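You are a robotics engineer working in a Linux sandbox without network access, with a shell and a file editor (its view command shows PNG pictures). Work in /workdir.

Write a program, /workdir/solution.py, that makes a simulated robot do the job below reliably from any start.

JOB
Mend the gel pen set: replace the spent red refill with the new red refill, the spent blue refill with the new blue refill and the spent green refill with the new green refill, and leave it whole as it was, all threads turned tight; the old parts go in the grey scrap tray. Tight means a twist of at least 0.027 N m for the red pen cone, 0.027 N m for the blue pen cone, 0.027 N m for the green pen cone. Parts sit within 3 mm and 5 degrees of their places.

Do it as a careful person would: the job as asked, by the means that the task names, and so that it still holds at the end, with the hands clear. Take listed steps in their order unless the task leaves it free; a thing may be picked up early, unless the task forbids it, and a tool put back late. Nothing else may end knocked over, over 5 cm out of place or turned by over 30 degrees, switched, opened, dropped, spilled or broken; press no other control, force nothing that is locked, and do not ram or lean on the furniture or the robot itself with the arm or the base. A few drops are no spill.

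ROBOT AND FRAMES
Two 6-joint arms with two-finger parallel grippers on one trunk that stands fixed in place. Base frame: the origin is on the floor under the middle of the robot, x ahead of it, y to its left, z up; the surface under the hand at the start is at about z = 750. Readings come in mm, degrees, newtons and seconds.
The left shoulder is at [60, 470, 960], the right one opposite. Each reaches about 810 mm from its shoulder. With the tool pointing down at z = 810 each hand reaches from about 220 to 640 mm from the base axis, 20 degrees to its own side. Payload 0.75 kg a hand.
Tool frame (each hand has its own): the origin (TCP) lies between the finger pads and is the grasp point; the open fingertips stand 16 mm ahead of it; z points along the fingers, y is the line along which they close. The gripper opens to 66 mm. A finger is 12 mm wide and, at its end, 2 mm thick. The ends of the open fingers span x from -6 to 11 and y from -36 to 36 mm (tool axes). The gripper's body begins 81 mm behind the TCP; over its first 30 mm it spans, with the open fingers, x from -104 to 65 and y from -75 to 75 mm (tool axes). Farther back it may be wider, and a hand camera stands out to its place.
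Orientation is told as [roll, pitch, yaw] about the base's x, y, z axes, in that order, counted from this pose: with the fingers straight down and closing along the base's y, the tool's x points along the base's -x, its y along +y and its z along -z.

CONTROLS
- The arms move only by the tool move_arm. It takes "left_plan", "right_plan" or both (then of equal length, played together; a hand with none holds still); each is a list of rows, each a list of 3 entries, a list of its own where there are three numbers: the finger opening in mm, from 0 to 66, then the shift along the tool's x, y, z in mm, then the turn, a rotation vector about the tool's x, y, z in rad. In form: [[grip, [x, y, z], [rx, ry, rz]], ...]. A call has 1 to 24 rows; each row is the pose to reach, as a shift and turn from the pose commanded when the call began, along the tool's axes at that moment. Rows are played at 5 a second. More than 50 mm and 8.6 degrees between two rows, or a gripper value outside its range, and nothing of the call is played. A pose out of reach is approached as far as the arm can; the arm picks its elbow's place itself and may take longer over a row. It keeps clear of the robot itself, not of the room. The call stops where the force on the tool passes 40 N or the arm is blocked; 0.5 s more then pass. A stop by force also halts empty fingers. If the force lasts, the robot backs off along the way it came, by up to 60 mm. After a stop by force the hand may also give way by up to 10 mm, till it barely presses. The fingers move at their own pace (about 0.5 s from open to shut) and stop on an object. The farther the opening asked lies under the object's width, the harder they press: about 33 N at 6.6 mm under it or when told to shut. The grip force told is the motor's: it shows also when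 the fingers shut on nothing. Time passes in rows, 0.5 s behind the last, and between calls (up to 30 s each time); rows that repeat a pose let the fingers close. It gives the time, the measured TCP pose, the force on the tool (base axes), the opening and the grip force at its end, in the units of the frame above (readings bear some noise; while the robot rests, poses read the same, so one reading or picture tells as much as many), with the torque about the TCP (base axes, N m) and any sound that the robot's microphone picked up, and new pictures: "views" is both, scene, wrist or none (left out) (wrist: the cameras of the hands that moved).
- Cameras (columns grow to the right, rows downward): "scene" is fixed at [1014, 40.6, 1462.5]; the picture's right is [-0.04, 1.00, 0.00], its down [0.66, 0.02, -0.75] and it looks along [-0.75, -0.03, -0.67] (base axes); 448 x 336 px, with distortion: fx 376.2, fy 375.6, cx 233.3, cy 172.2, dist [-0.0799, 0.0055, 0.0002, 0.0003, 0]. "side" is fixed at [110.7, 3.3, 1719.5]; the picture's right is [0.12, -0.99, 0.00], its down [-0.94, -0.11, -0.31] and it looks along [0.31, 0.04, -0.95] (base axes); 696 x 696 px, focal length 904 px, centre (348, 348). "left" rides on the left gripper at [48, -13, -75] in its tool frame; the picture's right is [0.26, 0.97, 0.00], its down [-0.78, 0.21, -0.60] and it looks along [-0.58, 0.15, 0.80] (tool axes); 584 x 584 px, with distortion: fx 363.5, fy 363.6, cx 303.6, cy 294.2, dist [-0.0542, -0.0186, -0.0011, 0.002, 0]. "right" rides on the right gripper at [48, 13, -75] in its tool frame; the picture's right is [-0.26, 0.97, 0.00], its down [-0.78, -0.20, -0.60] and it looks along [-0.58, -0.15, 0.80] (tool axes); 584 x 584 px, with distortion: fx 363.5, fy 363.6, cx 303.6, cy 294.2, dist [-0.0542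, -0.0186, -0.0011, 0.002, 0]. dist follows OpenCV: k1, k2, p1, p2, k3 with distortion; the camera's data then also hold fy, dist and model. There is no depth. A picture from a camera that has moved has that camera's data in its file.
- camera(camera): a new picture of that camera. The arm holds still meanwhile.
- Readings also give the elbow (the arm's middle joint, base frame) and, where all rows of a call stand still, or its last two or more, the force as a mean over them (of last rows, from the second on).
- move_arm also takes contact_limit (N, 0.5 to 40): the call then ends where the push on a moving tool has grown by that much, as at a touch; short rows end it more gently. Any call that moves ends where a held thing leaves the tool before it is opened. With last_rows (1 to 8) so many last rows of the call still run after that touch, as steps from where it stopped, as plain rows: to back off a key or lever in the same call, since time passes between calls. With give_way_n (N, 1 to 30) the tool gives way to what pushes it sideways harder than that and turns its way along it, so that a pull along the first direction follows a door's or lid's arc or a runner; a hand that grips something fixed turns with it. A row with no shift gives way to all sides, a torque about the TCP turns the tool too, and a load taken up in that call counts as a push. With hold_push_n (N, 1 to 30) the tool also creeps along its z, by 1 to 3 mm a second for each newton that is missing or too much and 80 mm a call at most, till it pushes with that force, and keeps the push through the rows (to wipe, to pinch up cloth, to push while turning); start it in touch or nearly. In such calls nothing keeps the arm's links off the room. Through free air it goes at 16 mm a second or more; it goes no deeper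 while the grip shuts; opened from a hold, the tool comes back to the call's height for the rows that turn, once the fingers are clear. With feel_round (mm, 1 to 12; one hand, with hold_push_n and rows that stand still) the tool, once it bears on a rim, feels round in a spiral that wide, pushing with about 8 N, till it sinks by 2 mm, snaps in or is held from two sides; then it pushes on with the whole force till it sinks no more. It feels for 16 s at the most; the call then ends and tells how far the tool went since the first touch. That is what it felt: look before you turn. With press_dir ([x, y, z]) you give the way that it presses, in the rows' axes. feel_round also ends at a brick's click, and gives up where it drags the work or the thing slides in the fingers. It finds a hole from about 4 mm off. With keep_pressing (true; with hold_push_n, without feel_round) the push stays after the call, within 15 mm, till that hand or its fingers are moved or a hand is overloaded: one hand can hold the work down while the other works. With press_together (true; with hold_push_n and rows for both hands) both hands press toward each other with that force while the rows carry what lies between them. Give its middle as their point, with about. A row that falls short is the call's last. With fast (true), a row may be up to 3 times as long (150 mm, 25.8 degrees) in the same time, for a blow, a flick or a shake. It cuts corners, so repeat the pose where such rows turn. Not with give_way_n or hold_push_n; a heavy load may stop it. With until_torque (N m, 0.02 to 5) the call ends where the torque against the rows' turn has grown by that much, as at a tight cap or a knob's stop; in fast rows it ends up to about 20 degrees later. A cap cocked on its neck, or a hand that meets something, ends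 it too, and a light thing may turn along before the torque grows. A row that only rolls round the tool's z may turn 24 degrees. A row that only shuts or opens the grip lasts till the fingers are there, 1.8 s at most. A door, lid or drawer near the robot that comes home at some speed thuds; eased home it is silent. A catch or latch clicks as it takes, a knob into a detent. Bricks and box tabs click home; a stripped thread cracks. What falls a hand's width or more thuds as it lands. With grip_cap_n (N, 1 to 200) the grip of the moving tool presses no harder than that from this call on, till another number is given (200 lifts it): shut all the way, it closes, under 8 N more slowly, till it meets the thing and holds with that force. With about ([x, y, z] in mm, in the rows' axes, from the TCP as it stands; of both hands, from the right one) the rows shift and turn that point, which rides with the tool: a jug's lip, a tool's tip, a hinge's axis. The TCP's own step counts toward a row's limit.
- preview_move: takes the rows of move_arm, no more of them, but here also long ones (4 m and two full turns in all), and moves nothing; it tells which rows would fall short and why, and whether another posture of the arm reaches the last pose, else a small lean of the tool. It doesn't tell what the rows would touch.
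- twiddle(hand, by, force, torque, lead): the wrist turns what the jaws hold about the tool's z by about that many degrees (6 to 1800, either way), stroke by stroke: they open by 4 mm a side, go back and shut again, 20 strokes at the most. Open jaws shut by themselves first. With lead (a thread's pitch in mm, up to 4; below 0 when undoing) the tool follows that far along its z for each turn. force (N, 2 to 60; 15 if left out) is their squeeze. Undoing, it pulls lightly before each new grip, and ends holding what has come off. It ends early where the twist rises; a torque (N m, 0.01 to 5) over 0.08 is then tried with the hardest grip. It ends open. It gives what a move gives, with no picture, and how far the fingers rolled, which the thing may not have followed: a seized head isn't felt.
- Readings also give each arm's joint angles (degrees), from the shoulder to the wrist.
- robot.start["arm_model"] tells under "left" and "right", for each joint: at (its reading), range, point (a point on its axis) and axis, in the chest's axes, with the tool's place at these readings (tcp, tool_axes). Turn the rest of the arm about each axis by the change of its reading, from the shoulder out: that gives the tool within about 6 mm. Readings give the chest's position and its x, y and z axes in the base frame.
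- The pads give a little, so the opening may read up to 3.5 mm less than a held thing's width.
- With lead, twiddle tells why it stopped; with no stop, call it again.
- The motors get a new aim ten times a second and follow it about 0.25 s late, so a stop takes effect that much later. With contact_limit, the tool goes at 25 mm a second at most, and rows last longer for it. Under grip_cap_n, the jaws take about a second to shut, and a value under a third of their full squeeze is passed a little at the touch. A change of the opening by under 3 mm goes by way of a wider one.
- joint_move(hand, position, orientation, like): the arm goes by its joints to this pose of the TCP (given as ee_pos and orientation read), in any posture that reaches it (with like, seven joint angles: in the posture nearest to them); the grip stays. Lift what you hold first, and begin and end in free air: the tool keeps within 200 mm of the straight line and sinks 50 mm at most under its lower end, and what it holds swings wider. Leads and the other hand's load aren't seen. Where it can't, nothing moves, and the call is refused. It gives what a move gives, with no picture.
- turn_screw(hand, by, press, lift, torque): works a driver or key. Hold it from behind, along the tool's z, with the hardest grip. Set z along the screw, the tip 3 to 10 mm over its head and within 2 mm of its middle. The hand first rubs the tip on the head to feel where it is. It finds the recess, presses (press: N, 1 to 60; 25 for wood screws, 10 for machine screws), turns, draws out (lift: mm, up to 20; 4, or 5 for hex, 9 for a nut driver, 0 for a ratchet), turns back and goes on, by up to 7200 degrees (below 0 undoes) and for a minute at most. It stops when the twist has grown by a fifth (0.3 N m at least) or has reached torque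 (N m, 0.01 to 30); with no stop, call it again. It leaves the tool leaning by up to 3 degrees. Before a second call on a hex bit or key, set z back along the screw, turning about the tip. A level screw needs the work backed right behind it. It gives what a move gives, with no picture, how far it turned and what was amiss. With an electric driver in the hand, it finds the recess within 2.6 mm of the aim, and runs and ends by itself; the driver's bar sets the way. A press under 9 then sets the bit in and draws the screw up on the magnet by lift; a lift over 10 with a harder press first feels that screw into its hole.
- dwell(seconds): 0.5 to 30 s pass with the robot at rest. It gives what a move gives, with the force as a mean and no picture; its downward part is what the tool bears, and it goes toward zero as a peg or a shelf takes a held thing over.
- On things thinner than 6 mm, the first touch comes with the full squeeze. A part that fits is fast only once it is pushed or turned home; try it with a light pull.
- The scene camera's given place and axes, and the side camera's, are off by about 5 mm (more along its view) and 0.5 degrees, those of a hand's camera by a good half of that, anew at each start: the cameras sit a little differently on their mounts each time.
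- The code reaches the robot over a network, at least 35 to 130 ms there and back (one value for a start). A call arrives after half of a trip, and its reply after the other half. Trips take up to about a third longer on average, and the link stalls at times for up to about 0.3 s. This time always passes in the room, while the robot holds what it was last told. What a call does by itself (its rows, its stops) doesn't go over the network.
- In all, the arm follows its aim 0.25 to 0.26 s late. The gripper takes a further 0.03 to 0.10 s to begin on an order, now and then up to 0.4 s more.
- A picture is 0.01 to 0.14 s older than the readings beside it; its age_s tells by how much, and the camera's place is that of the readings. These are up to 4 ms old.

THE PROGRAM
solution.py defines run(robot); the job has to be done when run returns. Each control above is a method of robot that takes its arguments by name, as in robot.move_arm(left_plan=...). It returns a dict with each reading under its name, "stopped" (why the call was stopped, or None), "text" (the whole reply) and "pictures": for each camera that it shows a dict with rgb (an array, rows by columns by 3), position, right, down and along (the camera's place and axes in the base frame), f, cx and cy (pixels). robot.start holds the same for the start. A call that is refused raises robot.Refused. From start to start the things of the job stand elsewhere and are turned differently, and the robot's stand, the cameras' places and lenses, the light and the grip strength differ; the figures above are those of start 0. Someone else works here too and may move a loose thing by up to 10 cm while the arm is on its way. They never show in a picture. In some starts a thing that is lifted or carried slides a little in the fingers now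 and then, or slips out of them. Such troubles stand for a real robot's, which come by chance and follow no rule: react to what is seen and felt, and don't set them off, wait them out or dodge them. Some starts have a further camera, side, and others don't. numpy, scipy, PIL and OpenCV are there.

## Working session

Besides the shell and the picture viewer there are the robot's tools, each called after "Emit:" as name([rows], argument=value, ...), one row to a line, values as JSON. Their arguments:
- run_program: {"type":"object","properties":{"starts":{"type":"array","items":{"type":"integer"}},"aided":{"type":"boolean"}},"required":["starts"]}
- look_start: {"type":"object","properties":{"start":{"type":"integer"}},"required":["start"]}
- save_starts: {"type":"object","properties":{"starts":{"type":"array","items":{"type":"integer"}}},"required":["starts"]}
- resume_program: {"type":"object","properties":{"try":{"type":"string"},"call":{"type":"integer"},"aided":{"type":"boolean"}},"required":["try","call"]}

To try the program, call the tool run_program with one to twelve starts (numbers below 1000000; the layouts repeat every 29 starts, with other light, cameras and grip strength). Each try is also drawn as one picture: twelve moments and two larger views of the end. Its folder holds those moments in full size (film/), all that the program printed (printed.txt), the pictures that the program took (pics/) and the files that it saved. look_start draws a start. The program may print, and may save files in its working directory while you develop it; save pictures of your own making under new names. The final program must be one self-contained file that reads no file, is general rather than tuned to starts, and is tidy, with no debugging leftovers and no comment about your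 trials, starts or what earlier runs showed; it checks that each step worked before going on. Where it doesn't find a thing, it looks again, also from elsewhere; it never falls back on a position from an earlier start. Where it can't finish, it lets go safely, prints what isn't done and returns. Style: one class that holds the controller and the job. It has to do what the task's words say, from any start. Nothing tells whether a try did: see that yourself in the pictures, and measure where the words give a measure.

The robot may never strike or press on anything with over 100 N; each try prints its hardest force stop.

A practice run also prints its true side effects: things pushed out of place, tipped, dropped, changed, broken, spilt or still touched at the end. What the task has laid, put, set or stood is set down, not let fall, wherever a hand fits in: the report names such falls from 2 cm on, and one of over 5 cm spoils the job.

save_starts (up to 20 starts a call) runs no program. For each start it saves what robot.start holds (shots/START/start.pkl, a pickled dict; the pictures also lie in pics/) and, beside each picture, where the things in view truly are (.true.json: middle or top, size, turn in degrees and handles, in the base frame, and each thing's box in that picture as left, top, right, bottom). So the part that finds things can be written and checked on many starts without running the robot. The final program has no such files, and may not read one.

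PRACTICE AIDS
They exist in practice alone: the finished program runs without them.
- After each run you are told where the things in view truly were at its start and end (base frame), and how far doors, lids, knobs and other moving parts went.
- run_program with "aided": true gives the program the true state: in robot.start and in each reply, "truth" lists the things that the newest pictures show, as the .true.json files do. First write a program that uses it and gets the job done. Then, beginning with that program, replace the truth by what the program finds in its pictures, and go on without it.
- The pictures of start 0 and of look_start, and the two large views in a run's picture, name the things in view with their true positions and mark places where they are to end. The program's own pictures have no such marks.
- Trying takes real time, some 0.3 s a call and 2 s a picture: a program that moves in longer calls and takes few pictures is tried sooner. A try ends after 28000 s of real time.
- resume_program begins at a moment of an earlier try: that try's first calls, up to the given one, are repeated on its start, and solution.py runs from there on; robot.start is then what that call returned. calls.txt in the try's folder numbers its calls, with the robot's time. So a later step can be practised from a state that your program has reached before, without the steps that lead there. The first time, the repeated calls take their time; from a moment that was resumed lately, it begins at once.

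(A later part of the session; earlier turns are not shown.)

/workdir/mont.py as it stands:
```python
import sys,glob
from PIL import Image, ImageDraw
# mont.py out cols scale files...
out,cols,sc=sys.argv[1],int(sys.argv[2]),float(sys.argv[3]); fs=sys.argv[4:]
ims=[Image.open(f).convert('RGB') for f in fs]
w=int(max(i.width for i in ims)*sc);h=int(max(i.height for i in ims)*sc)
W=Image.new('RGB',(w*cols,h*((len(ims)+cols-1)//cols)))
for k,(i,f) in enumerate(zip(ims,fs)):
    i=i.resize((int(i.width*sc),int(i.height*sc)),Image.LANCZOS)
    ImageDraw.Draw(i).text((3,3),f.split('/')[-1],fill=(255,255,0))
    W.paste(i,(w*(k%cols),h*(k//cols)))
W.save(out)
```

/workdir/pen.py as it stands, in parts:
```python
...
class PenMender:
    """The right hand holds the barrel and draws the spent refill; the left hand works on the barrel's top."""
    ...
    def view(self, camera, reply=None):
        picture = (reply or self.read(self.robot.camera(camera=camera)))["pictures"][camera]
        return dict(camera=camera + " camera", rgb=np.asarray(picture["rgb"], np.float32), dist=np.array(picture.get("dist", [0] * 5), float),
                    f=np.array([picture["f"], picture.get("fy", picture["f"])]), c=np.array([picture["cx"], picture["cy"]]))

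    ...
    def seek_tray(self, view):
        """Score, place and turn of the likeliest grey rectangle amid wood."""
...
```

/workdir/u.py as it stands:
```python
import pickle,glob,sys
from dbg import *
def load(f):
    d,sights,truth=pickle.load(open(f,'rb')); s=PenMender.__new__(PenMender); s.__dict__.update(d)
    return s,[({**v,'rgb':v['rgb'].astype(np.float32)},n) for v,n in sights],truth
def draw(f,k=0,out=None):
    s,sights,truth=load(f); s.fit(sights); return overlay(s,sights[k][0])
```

Emit:
run_program(starts=[118,120,122,124,125,145,146,148,150,152,155,157], aided=true)

```text
start 118: the program ran to its end; ended at 1135 s after 1053 calls; force stops 0; side effects: none; picture: runs/034_start118/film.png
truly, at the start (base frame, mm): red pen barrel middle [460.0, 150.0, 827.0], turned -90.0 degrees; new red refill middle [400.0, 250.0, 823.0], turned -90.0 degrees; blue pen barrel middle [460.0, 80.0, 827.0], turned -90.0 degrees; new blue refill middle [400.0, 350.0, 823.0], turned -90.0 degrees; green pen barrel middle [460.0, 10.0, 827.0], turned -90.0 degrees; new green refill middle [400.0, 300.0, 823.0], turned -90.0 degrees; red pen cone middle [460.0, 150.0, 890.0], turned -90.0 degrees; red pen cap middle [460.0, 149.0, 897.0], turned -90.0 degrees; blue pen cone middle [460.0, 80.0, 890.0], turned -90.0 degrees; blue pen cap middle [460.0, 78.0, 897.0], turned -90.0 degrees; green pen cone middle [460.0, 10.0, 890.0], turned -90.0 degrees; green pen cap middle [460.0, 9.0, 897.0], turned -90.0 degrees; spent red refill middle [460.0, 150.0, 839.0], turned -90.0 degrees; spent blue refill middle [460.0, 80.0, 839.0], turned -90.0 degrees; spent green refill middle [460.0, 10.0, 839.0], turned -90.0 degrees; grey scrap tray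 top [390.0, -155.0, 763.0], turned -90.0 degrees
truly, at the end (base frame, mm): red pen barrel middle [460.0, 150.0, 827.0], turned -86.0 degrees; new red refill middle [461.0, 150.0, 839.0], turned -123.0 degrees; blue pen barrel middle [460.0, 81.0, 827.0], turned -78.0 degrees; new blue refill middle [460.0, 81.0, 839.0], turned -142.0 degrees; green pen barrel middle [460.0, 11.0, 827.0], turned -81.0 degrees; new green refill middle [460.0, 11.0, 839.0], turned -142.0 degrees; red pen cone middle [460.0, 150.0, 890.0], turned 91.0 degrees; red pen cap middle [460.0, 149.0, 897.0], turned -87.0 degrees; blue pen cone middle [460.0, 81.0, 890.0], turned 90.0 degrees; blue pen cap middle [460.0, 79.0, 897.0], turned -89.0 degrees; green pen cone middle [460.0, 10.0, 890.0], turned 89.0 degrees; green pen cap middle [460.0, 9.0, 897.0], turned -91.0 degrees; spent red refill middle [394.0, -136.0, 766.0], turned -90.0 degrees; spent blue refill middle [393.0, -152.0, 766.0], turned -90.0 degrees; spent green refill middle [390.0, -164.0, 766.0], turned -90.0 degrees; grey scrap tray top [390.0, -155.0, 763.0], turned -90.0 degrees
The red cone is tight: the wrist felt 0.061 N m after 789 degrees.
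The blue cone is tight: the wrist felt 0.120 N m after 888 degrees.
The green cone is tight: the wrist felt 0.099 N m after 774 degrees.
The red pen: mended.
The blue pen: mended.
The green pen: mended.

start 120: the program ran to its end; ended at 26 s after 20 calls; force stops 0; side effects: none; picture: runs/034_start120/film.png
truly, at the start (base frame, mm): red pen barrel middle [460.0, 150.0, 827.0], turned -90.0 degrees; new red refill middle [400.0, 250.0, 823.0], turned -90.0 degrees; blue pen barrel middle [460.0, 80.0, 827.0], turned -90.0 degrees; new blue refill middle [400.0, 350.0, 823.0], turned -90.0 degrees; green pen barrel middle [460.0, 10.0, 827.0], turned -90.0 degrees; new green refill middle [400.0, 300.0, 823.0], turned -90.0 degrees; red pen cone middle [460.0, 150.0, 890.0], turned -90.0 degrees; red pen cap middle [460.0, 149.0, 897.0], turned -90.0 degrees; blue pen cone middle [460.0, 80.0, 890.0], turned -90.0 degrees; blue pen cap middle [460.0, 79.0, 897.0], turned -90.0 degrees; green pen cone middle [460.0, 10.0, 890.0], turned -90.0 degrees; green pen cap middle [460.0, 9.0, 897.0], turned -90.0 degrees; spent red refill middle [460.0, 150.0, 839.0], turned -90.0 degrees; spent blue refill middle [460.0, 80.0, 839.0], turned -90.0 degrees; spent green refill middle [460.0, 10.0, 839.0], turned -90.0 degrees; grey scrap tray top [390.0, -155.0, 763.0], turned -90.0 degrees
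truly, at the end (base frame, mm): red pen barrel middle [460.0, 150.0, 827.0], turned -90.0 degrees; new red refill middle [400.0, 250.0, 823.0], turned -90.0 degrees; blue pen barrel middle [460.0, 80.0, 827.0], turned -90.0 degrees; new blue refill middle [400.0, 350.0, 823.0], turned -90.0 degrees; green pen barrel middle [460.0, 10.0, 827.0], turned -90.0 degrees; new green refill middle [400.0, 300.0, 823.0], turned -90.0 degrees; red pen cone middle [460.0, 150.0, 890.0], turned -90.0 degrees; red pen cap middle [460.0, 149.0, 897.0], turned -90.0 degrees; blue pen cone middle [460.0, 80.0, 890.0], turned -90.0 degrees; blue pen cap middle [460.0, 79.0, 897.0], turned -90.0 degrees; green pen cone middle [460.0, 10.0, 890.0], turned -90.0 degrees; green pen cap middle [460.0, 9.0, 897.0], turned -90.0 degrees; spent red refill middle [460.0, 150.0, 839.0], turned -90.0 degrees; spent blue refill middle [460.0, 80.0, 839.0], turned -90.0 degrees; spent green refill middle [460.0, 10.0, 839.0], turned -90.0 degrees; grey scrap tray top [390.0, -155.0, 763.0], turned -90.0 degrees
Stopping: the scrap tray is not found.
The red pen: the spent refill is not in the tray; the new refill is not in the pen; the cone is not tight; the cap is not snapped on.
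The blue pen: the spent refill is not in the tray; the new refill is not in the pen; the cone is not tight; the cap is not snapped on.
The green pen: the spent refill is not in the tray; the new refill is not in the pen; the cone is not tight; the cap is not snapped on.

start 122: the program ran to its end; ended at 1134 s after 1087 calls; force stops 0; side effects: none; picture: runs/034_start122/film.png
truly, at the start (base frame, mm): red pen barrel middle [460.0, 100.0, 827.0], turned -90.0 degrees; new red refill middle [400.0, 200.0, 823.0], turned -90.0 degrees; blue pen barrel middle [460.0, 30.0, 827.0], turned -90.0 degrees; new blue refill middle [400.0, 300.0, 823.0], turned -90.0 degrees; green pen barrel middle [460.0, -40.0, 827.0], turned -90.0 degrees; new green refill middle [400.0, 250.0, 823.0], turned -90.0 degrees; red pen cone middle [460.0, 100.0, 890.0], turned -90.0 degrees; red pen cap middle [460.0, 99.0, 897.0], turned -90.0 degrees; blue pen cone middle [460.0, 30.0, 890.0], turned -90.0 degrees; blue pen cap middle [460.0, 29.0, 897.0], turned -90.0 degrees; green pen cone middle [460.0, -40.0, 890.0], turned -90.0 degrees; green pen cap middle [460.0, -41.0, 897.0], turned -90.0 degrees; spent red refill middle [460.0, 100.0, 839.0], turned -90.0 degrees; spent blue refill middle [460.0, 30.0, 839.0], turned -90.0 degrees; spent green refill middle [460.0, -40.0, 839.0], turned -90.0 degrees; grey scrap tray top [390.0, -205.0, 763.0], turned -90.0 degrees
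truly, at the end (base frame, mm): red pen barrel middle [460.0, 101.0, 827.0], turned -79.0 degrees; new red refill middle [461.0, 101.0, 839.0], turned -115.0 degrees; blue pen barrel middle [461.0, 31.0, 827.0], turned -80.0 degrees; new blue refill middle [461.0, 31.0, 839.0], turned -143.0 degrees; green pen barrel middle [460.0, -40.0, 827.0], turned -85.0 degrees; new green refill middle [460.0, -40.0, 839.0], turned -132.0 degrees; red pen cone middle [460.0, 101.0, 890.0], turned 92.0 degrees; red pen cap middle [461.0, 99.0, 897.0], turned -88.0 degrees; blue pen cone middle [461.0, 31.0, 890.0], turned 90.0 degrees; blue pen cap middle [461.0, 29.0, 897.0], turned -90.0 degrees; green pen cone middle [460.0, -40.0, 890.0], turned 88.0 degrees; green pen cap middle [460.0, -41.0, 897.0], turned -91.0 degrees; spent red refill middle [397.0, -186.0, 766.0], turned -90.0 degrees; spent blue refill middle [394.0, -207.0, 766.0], turned -90.0 degrees; spent green refill middle [396.0, -219.0, 766.0], turned -89.0 degrees; grey scrap tray top [390.0, -205.0, 763.0], turned -90.0 degrees
The red cone is tight: the wrist felt 0.114 N m after 813 degrees.
The blue cone is tight: the wrist felt 0.083 N m after 784 degrees.
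The green cone is tight: the wrist felt 0.053 N m after 875 degrees.
The red pen: mended.
The blue pen: mended.
The green pen: mended.

start 124: the program ran to its end; ended at 1332 s after 1135 calls; force stops 0; side effects: none; picture: runs/034_start124/film.png
truly, at the start (base frame, mm): red pen barrel middle [460.0, 100.0, 827.0], turned -90.0 degrees; new red refill middle [400.0, 200.0, 823.0], turned -90.0 degrees; blue pen barrel middle [460.0, 30.0, 827.0], turned -90.0 degrees; new blue refill middle [400.0, 300.0, 823.0], turned -90.0 degrees; green pen barrel middle [460.0, -40.0, 827.0], turned -90.0 degrees; new green refill middle [400.0, 250.0, 823.0], turned -90.0 degrees; red pen cone middle [460.0, 100.0, 890.0], turned -90.0 degrees; red pen cap middle [460.0, 99.0, 897.0], turned -90.0 degrees; blue pen cone middle [460.0, 30.0, 890.0], turned -90.0 degrees; blue pen cap middle [460.0, 29.0, 897.0], turned -90.0 degrees; green pen cone middle [460.0, -40.0, 890.0], turned -90.0 degrees; green pen cap middle [460.0, -41.0, 897.0], turned -90.0 degrees; spent red refill middle [460.0, 100.0, 839.0], turned -90.0 degrees; spent blue refill middle [460.0, 30.0, 839.0], turned -90.0 degrees; spent green refill middle [460.0, -40.0, 839.0], turned -90.0 degrees; grey scrap tray top [390.0, -205.0, 763.0], turned -90.0 degrees
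truly, at the end (base frame, mm): red pen barrel middle [461.0, 100.0, 827.0], turned -77.0 degrees; new red refill middle [461.0, 101.0, 839.0], turned -114.0 degrees; blue pen barrel middle [460.0, 30.0, 827.0], turned -99.0 degrees; new blue refill middle [460.0, 30.0, 839.0], turned -165.0 degrees; green pen barrel middle [460.0, -39.0, 827.0], turned -84.0 degrees; new green refill middle [400.0, 250.0, 823.0], turned -90.0 degrees; red pen cone middle [461.0, 100.0, 890.0], turned 116.0 degrees; red pen cap middle [461.0, 99.0, 897.0], turned -89.0 degrees; blue pen cone middle [461.0, 30.0, 890.0], turned 69.0 degrees; blue pen cap middle [460.0, 29.0, 897.0], turned -132.0 degrees; green pen cone middle [460.0, -39.0, 890.0], turned -84.0 degrees; green pen cap middle [460.0, -41.0, 897.0], turned -84.0 degrees; spent red refill middle [397.0, -188.0, 766.0], turned -90.0 degrees; spent blue refill middle [390.0, -204.0, 766.0], turned -89.0 degrees; spent green refill middle [461.0, -39.0, 839.0], turned -84.0 degrees; grey scrap tray top [390.0, -205.0, 763.0], turned -90.0 degrees
The red cone is tight: the wrist felt 0.099 N m after 770 degrees.
The blue cone is tight: the wrist felt 0.122 N m after 771 degrees.
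Trouble with the green pen: the green barrel is not seen in the fingers.
Trouble with the green pen: the green barrel does not reach the board.
Trouble with the green pen: the green barrel does not reach the board.
Trouble with the green pen: the green barrel does not reach the board.
Trouble with the green pen: the green barrel does not reach the board.
Trouble with the green pen: the green barrel does not reach the board.
Trouble with the green pen: the green barrel does not reach the board.
Trouble with the green pen: the green barrel does not reach the board.
Trouble with the green pen: the green barrel does not reach the board.
Trouble with the green pen: the green barrel is not where it was.
The red pen: mended.
The blue pen: mended.
The green pen: the spent refill is not in the tray; the new refill is not in the pen; the cone is not tight; the cap is not snapped on.

start 125: the program ran to its end; ended at 1190 s after 1134 calls; force stops 0; side effects: none; picture: runs/034_start125/film.png
truly, at the start (base frame, mm): red pen barrel middle [460.0, 0.0, 827.0], turned -90.0 degrees; new red refill middle [400.0, 100.0, 823.0], turned -90.0 degrees; blue pen barrel middle [460.0, -70.0, 827.0], turned -90.0 degrees; new blue refill middle [400.0, 200.0, 823.0], turned -90.0 degrees; green pen barrel middle [460.0, -140.0, 827.0], turned -90.0 degrees; new green refill middle [400.0, 150.0, 823.0], turned -90.0 degrees; red pen cap middle [460.0, -1.0, 897.0], turned -90.0 degrees; blue pen cone middle [460.0, -70.0, 890.0], turned -90.0 degrees; blue pen cap middle [460.0, -72.0, 897.0], turned -90.0 degrees; green pen cone middle [460.0, -140.0, 890.0], turned -90.0 degrees; green pen cap middle [460.0, -141.0, 897.0], turned -90.0 degrees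; spent blue refill middle [460.0, -70.0, 839.0], turned -90.0 degrees; spent green refill middle [460.0, -140.0, 839.0], turned -90.0 degrees; grey scrap tray top [390.0, -305.0, 763.0], turned -90.0 degrees; pen stand middle [460.0, -70.0, 781.0], turned -90.0 degrees; gel pen work board middle [400.0, -70.0, 774.0], turned -90.0 degrees
truly, at the end (base frame, mm): red pen barrel middle [460.0, 0.0, 827.0], turned -78.0 degrees; new red refill middle [460.0, 1.0, 839.0], turned -112.0 degrees; blue pen barrel middle [460.0, -70.0, 827.0], turned -86.0 degrees; new blue refill middle [460.0, -69.0, 839.0], turned -132.0 degrees; green pen barrel middle [459.0, -140.0, 827.0], turned -91.0 degrees; new green refill middle [460.0, -140.0, 839.0], turned -124.0 degrees; red pen cone middle [460.0, 0.0, 890.0], turned 91.0 degrees; red pen cap middle [460.0, -1.0, 897.0], turned -88.0 degrees; blue pen cone middle [460.0, -70.0, 890.0], turned 87.0 degrees; blue pen cap middle [460.0, -71.0, 897.0], turned -92.0 degrees; green pen cone middle [459.0, -140.0, 890.0], turned 86.0 degrees; green pen cap middle [459.0, -141.0, 897.0], turned -90.0 degrees; spent red refill middle [398.0, -287.0, 766.0], turned -89.0 degrees; spent blue refill middle [394.0, -302.0, 766.0], turned -87.0 degrees; spent green refill middle [395.0, -312.0, 766.0], turned -90.0 degrees; grey scrap tray top [390.0, -305.0, 763.0], turned -90.0 degrees
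truly, parts that move: pen drawer slides from 0 (shut) to 300 (open) mm: 0 at the start, 0 to 0 on the way, 0 at the end; case lid turns from 0 (shut) to 170 (open) degrees: -0 at the start, -0 to -0 on the way, -0 at the end; paper drawer slides from 0 (shut) to 300 (open) mm: 0 at the start, 0 to 0 on the way, 0 at the end
The red cone is tight: the wrist felt 0.104 N m after 887 degrees.
The blue cone is tight: the wrist felt 0.069 N m after 812 degrees.
Trouble with the green pen: the stand is not where it was.
The green cone is tight: the wrist felt 0.100 N m after 909 degrees.
The red pen: mended.
The blue pen: mended.
The green pen: mended.

start 145: the program ran to its end; ended at 1155 s after 1118 calls; force stops 0; side effects: none; picture: runs/034_start145/film.png
truly, at the start (base frame, mm): red pen barrel middle [460.0, 100.0, 827.0], turned -90.0 degrees; new red refill middle [400.0, 200.0, 823.0], turned -90.0 degrees; blue pen barrel middle [460.0, 30.0, 827.0], turned -90.0 degrees; new blue refill middle [400.0, 300.0, 823.0], turned -90.0 degrees; green pen barrel middle [460.0, -40.0, 827.0], turned -90.0 degrees; new green refill middle [400.0, 250.0, 823.0], turned -90.0 degrees; red pen cone middle [460.0, 100.0, 890.0], turned -90.0 degrees; red pen cap middle [460.0, 99.0, 897.0], turned -90.0 degrees; blue pen cone middle [460.0, 30.0, 890.0], turned -90.0 degrees; blue pen cap middle [460.0, 28.0, 897.0], turned -90.0 degrees; green pen cone middle [460.0, -40.0, 890.0], turned -90.0 degrees; green pen cap middle [460.0, -41.0, 897.0], turned -90.0 degrees; spent red refill middle [460.0, 100.0, 839.0], turned -90.0 degrees; spent green refill middle [460.0, -40.0, 839.0], turned -90.0 degrees; grey scrap tray top [390.0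, -205.0, 763.0], turned -90.0 degrees; pen stand middle [460.0, 30.0, 781.0], turned -90.0 degrees
truly, at the end (base frame, mm): red pen barrel middle [460.0, 100.0, 827.0], turned -76.0 degrees; new red refill middle [461.0, 100.0, 839.0], turned -124.0 degrees; blue pen barrel middle [461.0, 31.0, 827.0], turned -82.0 degrees; new blue refill middle [460.0, 31.0, 839.0], turned -139.0 degrees; green pen barrel middle [460.0, -40.0, 827.0], turned -84.0 degrees; new green refill middle [461.0, -40.0, 839.0], turned -134.0 degrees; red pen cone middle [460.0, 100.0, 890.0], turned 99.0 degrees; red pen cap middle [460.0, 99.0, 897.0], turned -91.0 degrees; blue pen cone middle [461.0, 31.0, 890.0], turned 87.0 degrees; blue pen cap middle [461.0, 29.0, 897.0], turned -90.0 degrees; green pen cone middle [460.0, -40.0, 890.0], turned 85.0 degrees; green pen cap middle [460.0, -41.0, 897.0], turned -78.0 degrees; spent red refill middle [394.0, -193.0, 766.0], turned -87.0 degrees; spent blue refill middle [387.0, -208.0, 765.0], turned -86.0 degrees; spent green refill middle [391.0, -215.0, 766.0], turned -87.0 degrees; grey scrap tray top [390.0, -205.0, 763.0], turned -90.0 degrees
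The red cone is tight: the wrist felt 0.086 N m after 806 degrees.
The blue cone is tight: the wrist felt 0.097 N m after 756 degrees.
The green cone is tight: the wrist felt 0.102 N m after 763 degrees.
The red pen: mended.
The blue pen: mended.
The green pen: mended.

start 146: the program ran to its end; ended at 28 s after 21 calls; force stops 0; side effects: none; picture: runs/034_start146/film.png
truly, at the start (base frame, mm): red pen barrel middle [460.0, 0.0, 827.0], turned -90.0 degrees; new red refill middle [400.0, 100.0, 823.0], turned -90.0 degrees; blue pen barrel middle [460.0, -70.0, 827.0], turned -90.0 degrees; new blue refill middle [400.0, 200.0, 823.0], turned -90.0 degrees; green pen barrel middle [460.0, -140.0, 827.0], turned -90.0 degrees; new green refill middle [400.0, 150.0, 823.0], turned -90.0 degrees; red pen cone middle [460.0, 0.0, 890.0], turned -90.0 degrees; red pen cap middle [460.0, -1.0, 897.0], turned -90.0 degrees; blue pen cone middle [460.0, -70.0, 890.0], turned -90.0 degrees; blue pen cap middle [460.0, -71.0, 897.0], turned -90.0 degrees; green pen cap middle [460.0, -141.0, 897.0], turned -90.0 degrees; spent red refill middle [460.0, 0.0, 839.0], turned -90.0 degrees; spent blue refill middle [460.0, -70.0, 839.0], turned -90.0 degrees; spent green refill middle [460.0, -140.0, 839.0], turned -90.0 degrees; grey scrap tray top [390.0, -305.0, 763.0], turned -90.0 degrees; grey scrap tray middle [390.0, -305.0, 770.0], turned -90.0 degrees
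truly, at the end (base frame, mm): red pen barrel middle [460.0, 0.0, 827.0], turned -90.0 degrees; new red refill middle [400.0, 100.0, 823.0], turned -90.0 degrees; blue pen barrel middle [460.0, -70.0, 827.0], turned -90.0 degrees; new blue refill middle [400.0, 200.0, 823.0], turned -90.0 degrees; green pen barrel middle [460.0, -140.0, 827.0], turned -90.0 degrees; new green refill middle [400.0, 150.0, 823.0], turned -90.0 degrees; red pen cone middle [460.0, 0.0, 890.0], turned -90.0 degrees; red pen cap middle [460.0, -1.0, 897.0], turned -90.0 degrees; blue pen cone middle [460.0, -70.0, 890.0], turned -90.0 degrees; blue pen cap middle [460.0, -71.0, 897.0], turned -90.0 degrees; green pen cone middle [460.0, -140.0, 890.0], turned -90.0 degrees; green pen cap middle [460.0, -141.0, 897.0], turned -90.0 degrees; spent red refill middle [460.0, 0.0, 839.0], turned -90.0 degrees; spent blue refill middle [460.0, -70.0, 839.0], turned -90.0 degrees; spent green refill middle [460.0, -140.0, 839.0], turned -90.0 degrees; grey scrap tray top [390.0, -305.0, 763.0], turned -90.0 degrees
Stopping: the scrap tray is not found.
The red pen: the spent refill is not in the tray; the new refill is not in the pen; the cone is not tight; the cap is not snapped on.
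The blue pen: the spent refill is not in the tray; the new refill is not in the pen; the cone is not tight; the cap is not snapped on.
The green pen: the spent refill is not in the tray; the new refill is not in the pen; the cone is not tight; the cap is not snapped on.

start 148: the program ran to its end; ended at 1184 s after 1082 calls; force stops 0; side effects: none; picture: runs/034_start148/film.png
truly, at the start (base frame, mm): red pen barrel middle [460.0, 100.0, 827.0], turned -90.0 degrees; new red refill middle [400.0, 200.0, 823.0], turned -90.0 degrees; blue pen barrel middle [460.0, 30.0, 827.0], turned -90.0 degrees; new blue refill middle [400.0, 300.0, 823.0], turned -90.0 degrees; green pen barrel middle [460.0, -40.0, 827.0], turned -90.0 degrees; new green refill middle [400.0, 250.0, 823.0], turned -90.0 degrees; red pen cone middle [460.0, 100.0, 890.0], turned -90.0 degrees; red pen cap middle [460.0, 99.0, 897.0], turned -90.0 degrees; blue pen cone middle [460.0, 30.0, 890.0], turned -90.0 degrees; blue pen cap middle [460.0, 28.0, 897.0], turned -90.0 degrees; green pen cone middle [460.0, -40.0, 890.0], turned -90.0 degrees; green pen cap middle [460.0, -41.0, 897.0], turned -90.0 degrees; spent red refill middle [460.0, 100.0, 839.0], turned -90.0 degrees; spent blue refill middle [460.0, 30.0, 839.0], turned -90.0 degrees; spent green refill middle [460.0, -40.0, 839.0], turned -90.0 degrees; grey scrap tray top [390.0, -205.0, 763.0], turned -90.0 degrees
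truly, at the end (base frame, mm): red pen barrel middle [460.0, 101.0, 827.0], turned -80.0 degrees; new red refill middle [461.0, 100.0, 839.0], turned -116.0 degrees; blue pen barrel middle [461.0, 30.0, 827.0], turned -82.0 degrees; new blue refill middle [461.0, 31.0, 839.0], turned -139.0 degrees; green pen barrel middle [460.0, -40.0, 827.0], turned -84.0 degrees; new green refill middle [460.0, -40.0, 839.0], turned -135.0 degrees; red pen cone middle [460.0, 101.0, 890.0], turned 92.0 degrees; red pen cap middle [461.0, 99.0, 897.0], turned -88.0 degrees; blue pen cone middle [461.0, 30.0, 890.0], turned 89.0 degrees; blue pen cap middle [461.0, 29.0, 897.0], turned -89.0 degrees; green pen cone middle [460.0, -40.0, 890.0], turned 90.0 degrees; green pen cap middle [460.0, -41.0, 897.0], turned -90.0 degrees; spent red refill middle [392.0, -191.0, 766.0], turned -90.0 degrees; spent blue refill middle [394.0, -209.0, 766.0], turned -87.0 degrees; spent green refill middle [388.0, -219.0, 766.0], turned -90.0 degrees; grey scrap tray top [390.0, -205.0, 763.0], turned -90.0 degrees
The red cone is tight: the wrist felt 0.071 N m after 778 degrees.
The blue cone is tight: the wrist felt 0.084 N m after 761 degrees.
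Trouble with the green pen: the green barrel is not where it was.
The green cone is tight: the wrist felt 0.116 N m after 768 degrees.
The red pen: mended.
The blue pen: mended.
The green pen: mended.

start 150: the program ran to its end; ended at 1125 s after 1063 calls; force stops 0; side effects: none; picture: runs/034_start150/film.png
truly, at the start (base frame, mm): red pen barrel middle [460.0, 100.0, 827.0], turned -90.0 degrees; new red refill middle [400.0, 200.0, 823.0], turned -90.0 degrees; blue pen barrel middle [460.0, 30.0, 827.0], turned -90.0 degrees; new blue refill middle [400.0, 300.0, 823.0], turned -90.0 degrees; green pen barrel middle [460.0, -40.0, 827.0], turned -90.0 degrees; new green refill middle [400.0, 250.0, 823.0], turned -90.0 degrees; red pen cone middle [460.0, 100.0, 890.0], turned -90.0 degrees; red pen cap middle [460.0, 99.0, 897.0], turned -90.0 degrees; blue pen cone middle [460.0, 30.0, 890.0], turned -90.0 degrees; blue pen cap middle [460.0, 29.0, 897.0], turned -90.0 degrees; green pen cone middle [460.0, -40.0, 890.0], turned -90.0 degrees; green pen cap middle [460.0, -41.0, 897.0], turned -90.0 degrees; spent red refill middle [460.0, 100.0, 839.0], turned -90.0 degrees; spent blue refill middle [460.0, 30.0, 839.0], turned -90.0 degrees; spent green refill middle [460.0, -40.0, 839.0], turned -90.0 degrees; grey scrap tray top [390.0, -205.0, 763.0], turned -90.0 degrees
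truly, at the end (base frame, mm): red pen barrel middle [460.0, 100.0, 827.0], turned -76.0 degrees; new red refill middle [460.0, 100.0, 839.0], turned -113.0 degrees; blue pen barrel middle [461.0, 31.0, 827.0], turned -80.0 degrees; new blue refill middle [461.0, 31.0, 839.0], turned -143.0 degrees; green pen barrel middle [461.0, -39.0, 827.0], turned -83.0 degrees; new green refill middle [461.0, -39.0, 839.0], turned -161.0 degrees; red pen cone middle [460.0, 100.0, 890.0], turned 91.0 degrees; red pen cap middle [460.0, 99.0, 897.0], turned -108.0 degrees; blue pen cone middle [461.0, 31.0, 890.0], turned 91.0 degrees; blue pen cap middle [461.0, 30.0, 897.0], turned -89.0 degrees; green pen cone middle [461.0, -39.0, 890.0], turned 87.0 degrees; green pen cap middle [461.0, -41.0, 897.0], turned -91.0 degrees; spent red refill middle [395.0, -186.0, 766.0], turned -90.0 degrees; spent blue refill middle [391.0, -200.0, 766.0], turned -91.0 degrees; spent green refill middle [396.0, -211.0, 766.0], turned -93.0 degrees; grey scrap tray top [390.0, -205.0, 763.0], turned -90.0 degrees
The red cone is tight: the wrist felt 0.092 N m after 780 degrees.
The blue cone is tight: the wrist felt 0.060 N m after 783 degrees.
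The green cone is tight: the wrist felt 0.097 N m after 770 degrees.
The red pen: mended.
The blue pen: mended.
The green pen: mended.

start 152: the program ran to its end; ended at 1163 s after 1129 calls; force stops 0; side effects: none; picture: runs/034_start152/film.png
truly, at the start (base frame, mm): red pen barrel middle [460.0, 100.0, 827.0], turned -90.0 degrees; new red refill middle [400.0, 200.0, 823.0], turned -90.0 degrees; blue pen barrel middle [460.0, 30.0, 827.0], turned -90.0 degrees; new blue refill middle [400.0, 300.0, 823.0], turned -90.0 degrees; green pen barrel middle [460.0, -40.0, 827.0], turned -90.0 degrees; new green refill middle [400.0, 250.0, 823.0], turned -90.0 degrees; red pen cone middle [460.0, 100.0, 890.0], turned -90.0 degrees; red pen cap middle [460.0, 99.0, 897.0], turned -90.0 degrees; blue pen cone middle [460.0, 30.0, 890.0], turned -90.0 degrees; blue pen cap middle [460.0, 28.0, 897.0], turned -90.0 degrees; green pen cone middle [460.0, -40.0, 890.0], turned -90.0 degrees; green pen cap middle [460.0, -41.0, 897.0], turned -90.0 degrees; spent red refill middle [460.0, 100.0, 839.0], turned -90.0 degrees; spent blue refill middle [460.0, 30.0, 839.0], turned -90.0 degrees; spent green refill middle [460.0, -40.0, 839.0], turned -90.0 degrees; grey scrap tray top [390.0, -205.0, 763.0], turned -90.0 degrees
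truly, at the end (base frame, mm): red pen barrel middle [461.0, 101.0, 827.0], turned -79.0 degrees; new red refill middle [460.0, 101.0, 839.0], turned -114.0 degrees; blue pen barrel middle [461.0, 31.0, 827.0], turned -82.0 degrees; new blue refill middle [461.0, 31.0, 839.0], turned -142.0 degrees; green pen barrel middle [460.0, -40.0, 827.0], turned -86.0 degrees; new green refill middle [461.0, -40.0, 839.0], turned -142.0 degrees; red pen cone middle [461.0, 101.0, 890.0], turned 88.0 degrees; red pen cap middle [461.0, 99.0, 897.0], turned -88.0 degrees; blue pen cone middle [461.0, 31.0, 890.0], turned 88.0 degrees; blue pen cap middle [461.0, 29.0, 897.0], turned -89.0 degrees; green pen cone middle [461.0, -39.0, 890.0], turned 89.0 degrees; green pen cap middle [460.0, -41.0, 897.0], turned -91.0 degrees; spent red refill middle [393.0, -191.0, 766.0], turned -90.0 degrees; spent blue refill middle [390.0, -212.0, 766.0], turned -90.0 degrees; spent green refill middle [395.0, -224.0, 766.0], turned -89.0 degrees; grey scrap tray top [390.0, -205.0, 763.0], turned -90.0 degrees
The red cone is tight: the wrist felt 0.067 N m after 780 degrees.
The blue cone is tight: the wrist felt 0.103 N m after 813 degrees.
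The green cone is tight: the wrist felt 0.065 N m after 815 degrees.
The red pen: mended.
The blue pen: mended.
The green pen: mended.

start 155: the program ran to its end; ended at 1214 s after 1148 calls; force stops 0; side effects: none; picture: runs/034_start155/film.png
truly, at the start (base frame, mm): red pen barrel middle [460.0, 100.0, 827.0], turned -90.0 degrees; new red refill middle [400.0, 200.0, 823.0], turned -90.0 degrees; blue pen barrel middle [460.0, 30.0, 827.0], turned -90.0 degrees; new blue refill middle [400.0, 300.0, 823.0], turned -90.0 degrees; green pen barrel middle [460.0, -40.0, 827.0], turned -90.0 degrees; new green refill middle [400.0, 250.0, 823.0], turned -90.0 degrees; red pen cone middle [460.0, 100.0, 890.0], turned -90.0 degrees; red pen cap middle [460.0, 99.0, 897.0], turned -90.0 degrees; blue pen cone middle [460.0, 30.0, 890.0], turned -90.0 degrees; blue pen cap middle [460.0, 29.0, 897.0], turned -90.0 degrees; green pen cone middle [460.0, -40.0, 890.0], turned -90.0 degrees; green pen cap middle [460.0, -41.0, 897.0], turned -90.0 degrees; spent red refill middle [460.0, 100.0, 839.0], turned -90.0 degrees; spent blue refill middle [460.0, 30.0, 839.0], turned -90.0 degrees; spent green refill middle [460.0, -40.0, 839.0], turned -90.0 degrees; grey scrap tray top [390.0, -205.0, 763.0], turned -90.0 degrees
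truly, at the end (base frame, mm): red pen barrel middle [461.0, 101.0, 827.0], turned -79.0 degrees; new red refill middle [461.0, 101.0, 839.0], turned -114.0 degrees; blue pen barrel middle [461.0, 31.0, 827.0], turned -80.0 degrees; new blue refill middle [461.0, 31.0, 839.0], turned -142.0 degrees; green pen barrel middle [460.0, -39.0, 827.0], turned -84.0 degrees; new green refill middle [460.0, -39.0, 839.0], turned -134.0 degrees; red pen cone middle [461.0, 101.0, 890.0], turned 92.0 degrees; red pen cap middle [461.0, 99.0, 897.0], turned -88.0 degrees; blue pen cone middle [461.0, 31.0, 890.0], turned 92.0 degrees; blue pen cap middle [461.0, 29.0, 897.0], turned -91.0 degrees; green pen cone middle [460.0, -39.0, 890.0], turned 90.0 degrees; green pen cap middle [460.0, -41.0, 897.0], turned -92.0 degrees; spent red refill middle [396.0, -187.0, 766.0], turned -89.0 degrees; spent blue refill middle [391.0, -207.0, 766.0], turned -90.0 degrees; spent green refill middle [397.0, -215.0, 766.0], turned -92.0 degrees; grey scrap tray top [390.0, -205.0, 763.0], turned -90.0 degrees
The red cone is tight: the wrist felt 0.087 N m after 784 degrees.
The blue cone is tight: the wrist felt 0.068 N m after 780 degrees.
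The green cone is tight: the wrist felt 0.072 N m after 766 degrees.
The red pen: mended.
The blue pen: mended.
The green pen: mended.

start 157: the program ran to its end; ended at 1114 s after 1047 calls; force stops 0; side effects: none; picture: runs/034_start157/film.png
truly, at the start (base frame, mm): red pen barrel middle [460.0, 100.0, 827.0], turned -90.0 degrees; new red refill middle [400.0, 200.0, 823.0], turned -90.0 degrees; blue pen barrel middle [460.0, 30.0, 827.0], turned -90.0 degrees; new blue refill middle [400.0, 300.0, 823.0], turned -90.0 degrees; green pen barrel middle [460.0, -40.0, 827.0], turned -90.0 degrees; new green refill middle [400.0, 250.0, 823.0], turned -90.0 degrees; red pen cone middle [460.0, 100.0, 890.0], turned -90.0 degrees; red pen cap middle [460.0, 99.0, 897.0], turned -90.0 degrees; blue pen cone middle [460.0, 30.0, 890.0], turned -90.0 degrees; blue pen cap middle [460.0, 29.0, 897.0], turned -90.0 degrees; green pen cap middle [460.0, -41.0, 897.0], turned -90.0 degrees; spent red refill middle [460.0, 100.0, 839.0], turned -90.0 degrees; grey scrap tray top [390.0, -205.0, 763.0], turned -90.0 degrees; grey scrap tray middle [390.0, -205.0, 770.0], turned -90.0 degrees; pen stand middle [460.0, 30.0, 781.0], turned -90.0 degrees; gel pen work board middle [400.0, 30.0, 774.0], turned -90.0 degrees
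truly, at the end (base frame, mm): red pen barrel middle [460.0, 100.0, 827.0], turned -79.0 degrees; new red refill middle [460.0, 100.0, 839.0], turned -116.0 degrees; blue pen barrel middle [461.0, 31.0, 827.0], turned -82.0 degrees; new blue refill middle [461.0, 31.0, 839.0], turned -144.0 degrees; green pen barrel middle [460.0, -40.0, 827.0], turned -85.0 degrees; new green refill middle [460.0, -40.0, 839.0], turned -137.0 degrees; red pen cone middle [460.0, 100.0, 890.0], turned 91.0 degrees; red pen cap middle [460.0, 99.0, 897.0], turned -87.0 degrees; blue pen cone middle [461.0, 31.0, 890.0], turned 90.0 degrees; blue pen cap middle [461.0, 29.0, 897.0], turned -90.0 degrees; green pen cone middle [460.0, -40.0, 890.0], turned 86.0 degrees; green pen cap middle [460.0, -41.0, 897.0], turned -91.0 degrees; spent red refill middle [396.0, -189.0, 766.0], turned -91.0 degrees; spent blue refill middle [389.0, -206.0, 766.0], turned -90.0 degrees; spent green refill middle [395.0, -218.0, 766.0], turned -93.0 degrees; grey scrap tray top [390.0, -205.0, 763.0], turned -90.0 degrees
The red cone is tight: the wrist felt 0.061 N m after 763 degrees.
The blue cone is tight: the wrist felt 0.081 N m after 777 degrees.
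The green cone is tight: the wrist felt 0.045 N m after 776 degrees.
The red pen: mended.
The blue pen: mended.
The green pen: mended.
```

```bash
cd /workdir; cat runs/034_start120/log.txt | cut -c1-150 | tail -22; ls runs/034_start120/pics runs/034_start146/pics; python mont.py m.png 4 0.75 $(ls runs/034_start120/pics/*right.png | tail -4) $(ls runs/034_start146/pics/*right.png | tail -4)
```

```text
  3 swing  l t   4.1 p [ 260.1  299.9 1046.7] lag [ 0.3 -0.3  0.8 -0.1 -0.2  0. ] F [ 3.2 -4.2  1.2] T [-0.17, -0.22, -0.06] B 0.5 w 65.7 0.0  
  fit003 L:rrefi 51/54
  fit004 L:brefi 51/54
  fit005 L:grefi 51/54
  7 swing  l t   8.5 p [ 300.4  261.2 1004.4] lag [ 0.2  0.7 -0.6 -0.4  0.3 -0.1] F [-4.9  3.7 -2.2] T [-0.02, -0.11, -0.02] B -1.0 w 65.7 0.0  
  8 swing  r t   9.9 p [ 341.8   31.2 1037. ] lag [ 0.2 -0.1  0.4 -0.3 -0.9 -0.1] F [ -7.2 -15.5  -5.8] T [-0.14, 0.12, 0.02] B -3.8 w 66.1 0.0  
  fit006 R:stan 78/84 R:rbarr 11/11 R:bbarr 29/34 R:gbarr 27/34 R:bcap 22/24 R:gcap 21/24
  fit007 R:righ 67/68
 10 swing  r t  13.2 p [ 396.9  -90.7 1042. ] lag [ 0.  -1.1  0.6 -0.3 -0.1  0.1] F [5.5 7.6 0.2] T [0.03, -0.08, 0.05] B -1.2 w 66.1 0.0  
 12 swing  r t  15.3 p [ 363.8  -30.9 1040.3] lag [-0.1  0.7 -1.   0.4  0.2  0.2] F [ -8.2 -12.9  -5.3] T [0.05, -0.11, 0.02] B -2.8 w 66.1 0.0  
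 14 swing  r t  18.1 p [ 368.6 -169.  1043.6] lag [ 0.  -1.1  0.9 -0.5 -0.5 -0. ] F [6.  7.4 2.6] T [-0.04, 0.19, -0.11] B 0.4 w 66.1 0.1  
 16 swing  r t  20.3 p [ 401.   -90.2 1039.7] lag [ 0.2  0.6 -0.8 -0.3  0.3  0.1] F [-7.  -9.6 -5.1] T [0.21, -0.03, 0.08] B -2.9 w 66.1 0.0  
MARK 01_survey call 17
PRINT Stopping: the scrap tray is not found.
== let_go
 18 fingersl t  22.1 p [ 300.7  260.4 1004.5] lag [ 0.1  0.1 -0.2 -0.2  0.1  0. ] F [ 2.1 -1.3  0.5] T [0.08, -0.01, 0.02] B 0.0 w 65.7 0.1  
 19 fingersr t  23.3 p [ 400.9  -90.4 1040.5] lag [ 0.1 -0.  -0.2 -0.3 -0.   0.2] F [-5.2 -6.2 -4.6] T [0.12, -0.13, 0.0] B -3.0 w 66.1 0.0  
 20 swing  r t  25.6 p [ 300.9 -258.6 1015.3] lag [-0.1 -0.5  0.4 -0.2 -0.   0.1] F [5.  5.  2.7] T [-0.13, 0.05, 0.0] B 1.1 w 66.1 0.0  
MARK 02_let_go call 20
PRINT The red pen: the spent refill is not in the tray; the new refill is not in the pen; the cone is not tight; the cap is not snapped on.
PRINT The blue pen: the spent refill is not in the tray; the new refill is not in the pen; the cone is not tight; the cap is not snapped on.
PRINT The green pen: the spent refill is not in the tray; the new refill is not in the pen; the cone is not tight; the cap is not snapped on.
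runs/034_start120/pics:
000_left.json
000_left.png
000_right.json
000_right.png
000_scene.json
000_scene.png
000_side.json
000_side.png
002_left.json
002_left.png
004_left.json
004_left.png
005_left.json
005_left.png
006_left.json
006_left.png
010_right.json
010_right.png
012_right.json
012_right.png
015_right.json
015_right.png
017_right.json
017_right.png
019_right.json
019_right.png

runs/034_start146/pics:
000_left.json
000_left.png
000_right.json
000_right.png
000_scene.json
000_scene.png
000_side.json
000_side.png
002_left.json
002_left.png
004_left.json
004_left.png
005_left.json
005_left.png
007_left.json
007_left.png
012_right.json
012_right.png
015_right.json
015_right.png
017_right.json
017_right.png
019_right.json
019_right.png
022_right.json
022_right.png
```

View /workdir/m.png

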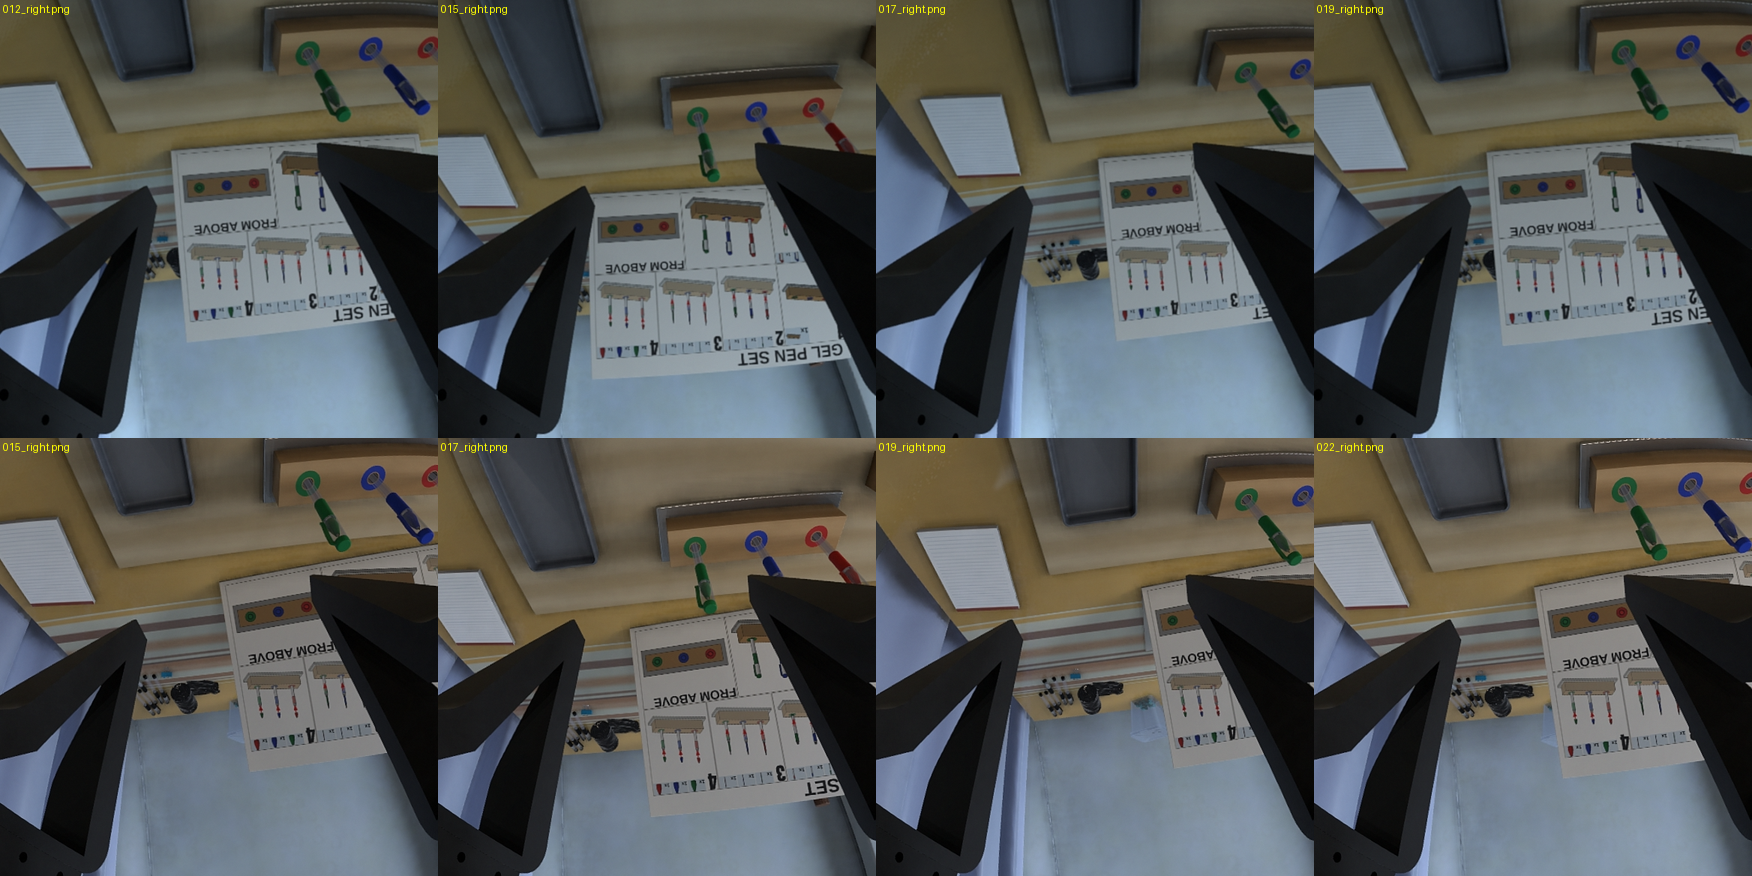

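```bash
cd /workdir && ls shots | tr '\n' ' '; cat > traytest.py <<'E'
from u import *
import json,os
class R: pass
for d in sorted(glob.glob('shots/*'),key=lambda d:int(d[6:]))[:int(sys.argv[1])]:
    r=R(); r.start=pickle.load(open(d+'/start.pkl','rb')); s=PenMender(r); out=[]
    tr=None
    for f in glob.glob(d+'/pics/*.true.json')+glob.glob(d+'/*.true.json'):
        j=json.load(open(f)); j=j if isinstance(j,list) else j.get('things')
        for t in j:
            if 'tray' in t['name'] and t.get('top'): tr=t['top']
    for cam in r.start['pictures']:
        if cam=='left': continue
        sc,pl,yaw=s.seek_tray(s.view(cam,r.start)); out.append('%s %.2f %s'%(cam,sc,(pl-np.array(tr[:2])).round() if tr else pl))
    print(d[6:],' | '.join(out),flush=True)
E
time python traytest.py 40
```

```text
0 1 10 11 12 13 14 15 16 17 18 19 2 20 21 22 23 24 25 26 27 28 3 4 5 6 7 8 9 0 scene 0.22 [-10.   1.] | right 0.30 [  2. -15.] | side 0.14 [100. 485.]
1 scene 0.26 [6. 5.] | right 0.28 [-16.  11.] | side 0.15 [-2. -3.]
2 scene 0.15 [ 0. 11.] | right 0.30 [-2. -1.] | side 0.30 [-2. -1.]
3 scene 0.27 [ 4. -5.] | right 0.26 [ 8. -1.] | side 0.10 [ 74. 463.]
4 scene 0.16 [0. 5.] | right 0.29 [20. -3.] | side 0.29 [-4. -1.]
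5 scene 0.27 [-10.   1.] | right 0.30 [-2.  7.] | side 0.12 [92. 41.]
6 scene 0.15 [-4. -7.] | right 0.30 [ 2. 15.] | side 0.14 [ 82. 217.]
7 scene 0.23 [-12. -21.] | right 0.28 [12. -7.] | side 0.30 [-2. -5.]
8 scene 0.16 [10.  5.] | right 0.30 [-22.  19.] | side 0.12 [  8. -31.]
9 scene 0.21 [4. 7.] | right 0.26 [16.  1.] | side 0.11 [-16. -21.]
10 scene 0.24 [10. -7.] | right 0.30 [12. -3.] | side 0.13 [ 76. 399.]
11 scene 0.15 [-2.  9.] | right 0.29 [-14.  13.] | side 0.17 [ 56. 457.]
12 scene 0.21 [ -4. -13.] | right 0.27 [10. -5.] | side 0.30 [-2. -3.]
13 scene 0.12 [ 20. 169.] | right 0.27 [-12.   3.] | side 0.30 [-6. -5.]
14 scene 0.26 [4. 3.] | right 0.21 [16. -1.] | side 0.11 [ 72. 583.]
15 scene 0.26 [ 4. -1.] | right 0.26 [ 2. -5.] | side 0.14 [ 30. -47.]
16 scene 0.23 [ 0. -7.] | right 0.30 [-4. 19.] | side 0.13 [124. 227.]
17 scene 0.16 [-10. -15.] | right 0.25 [  6. -11.] | side 0.13 [ 44. 203.]
18 scene 0.20 [ 4. -5.] | right 0.30 [10. 13.] | side 0.12 [122.  49.]
19 scene 0.18 [-10.   5.] | right 0.29 [-26.  -1.] | side 0.16 [ 4. -7.]
20 scene 0.27 [-12.  -3.] | right 0.30 [-10.   1.] | side 0.11 [ 82. 217.]
21 scene 0.28 [-4. -1.] | right 0.30 [-12.   9.] | side 0.15 [ 0. -7.]
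22 scene 0.25 [-8. 11.] | right 0.29 [10. -5.] | side 0.14 [ 6. -1.]
23 scene 0.29 [-6. -9.] | right 0.29 [12.  7.] | side 0.14 [48.  7.]
24 scene 0.14 [-12.   7.] | right 0.28 [22. -3.] | side 0.21 [2. 1.]
25 scene 0.14 [ -6. -19.] | right 0.29 [-2.  5.] | side 0.11 [114. 309.]
26 scene 0.19 [4. 9.] | right 0.15 [20. -9.] | side 0.14 [116. 171.]
27 scene 0.15 [ 2. 13.] | right 0.21 [ 22. -23.] | side 0.17 [ 88. 483.]
28 scene 0.21 [-2. -3.] | right 0.30 [ 6. 11.] | side 0.12 [ 98. 455.]
real	0m52.764s
user	0m52.114s
sys	0m0.281s
```

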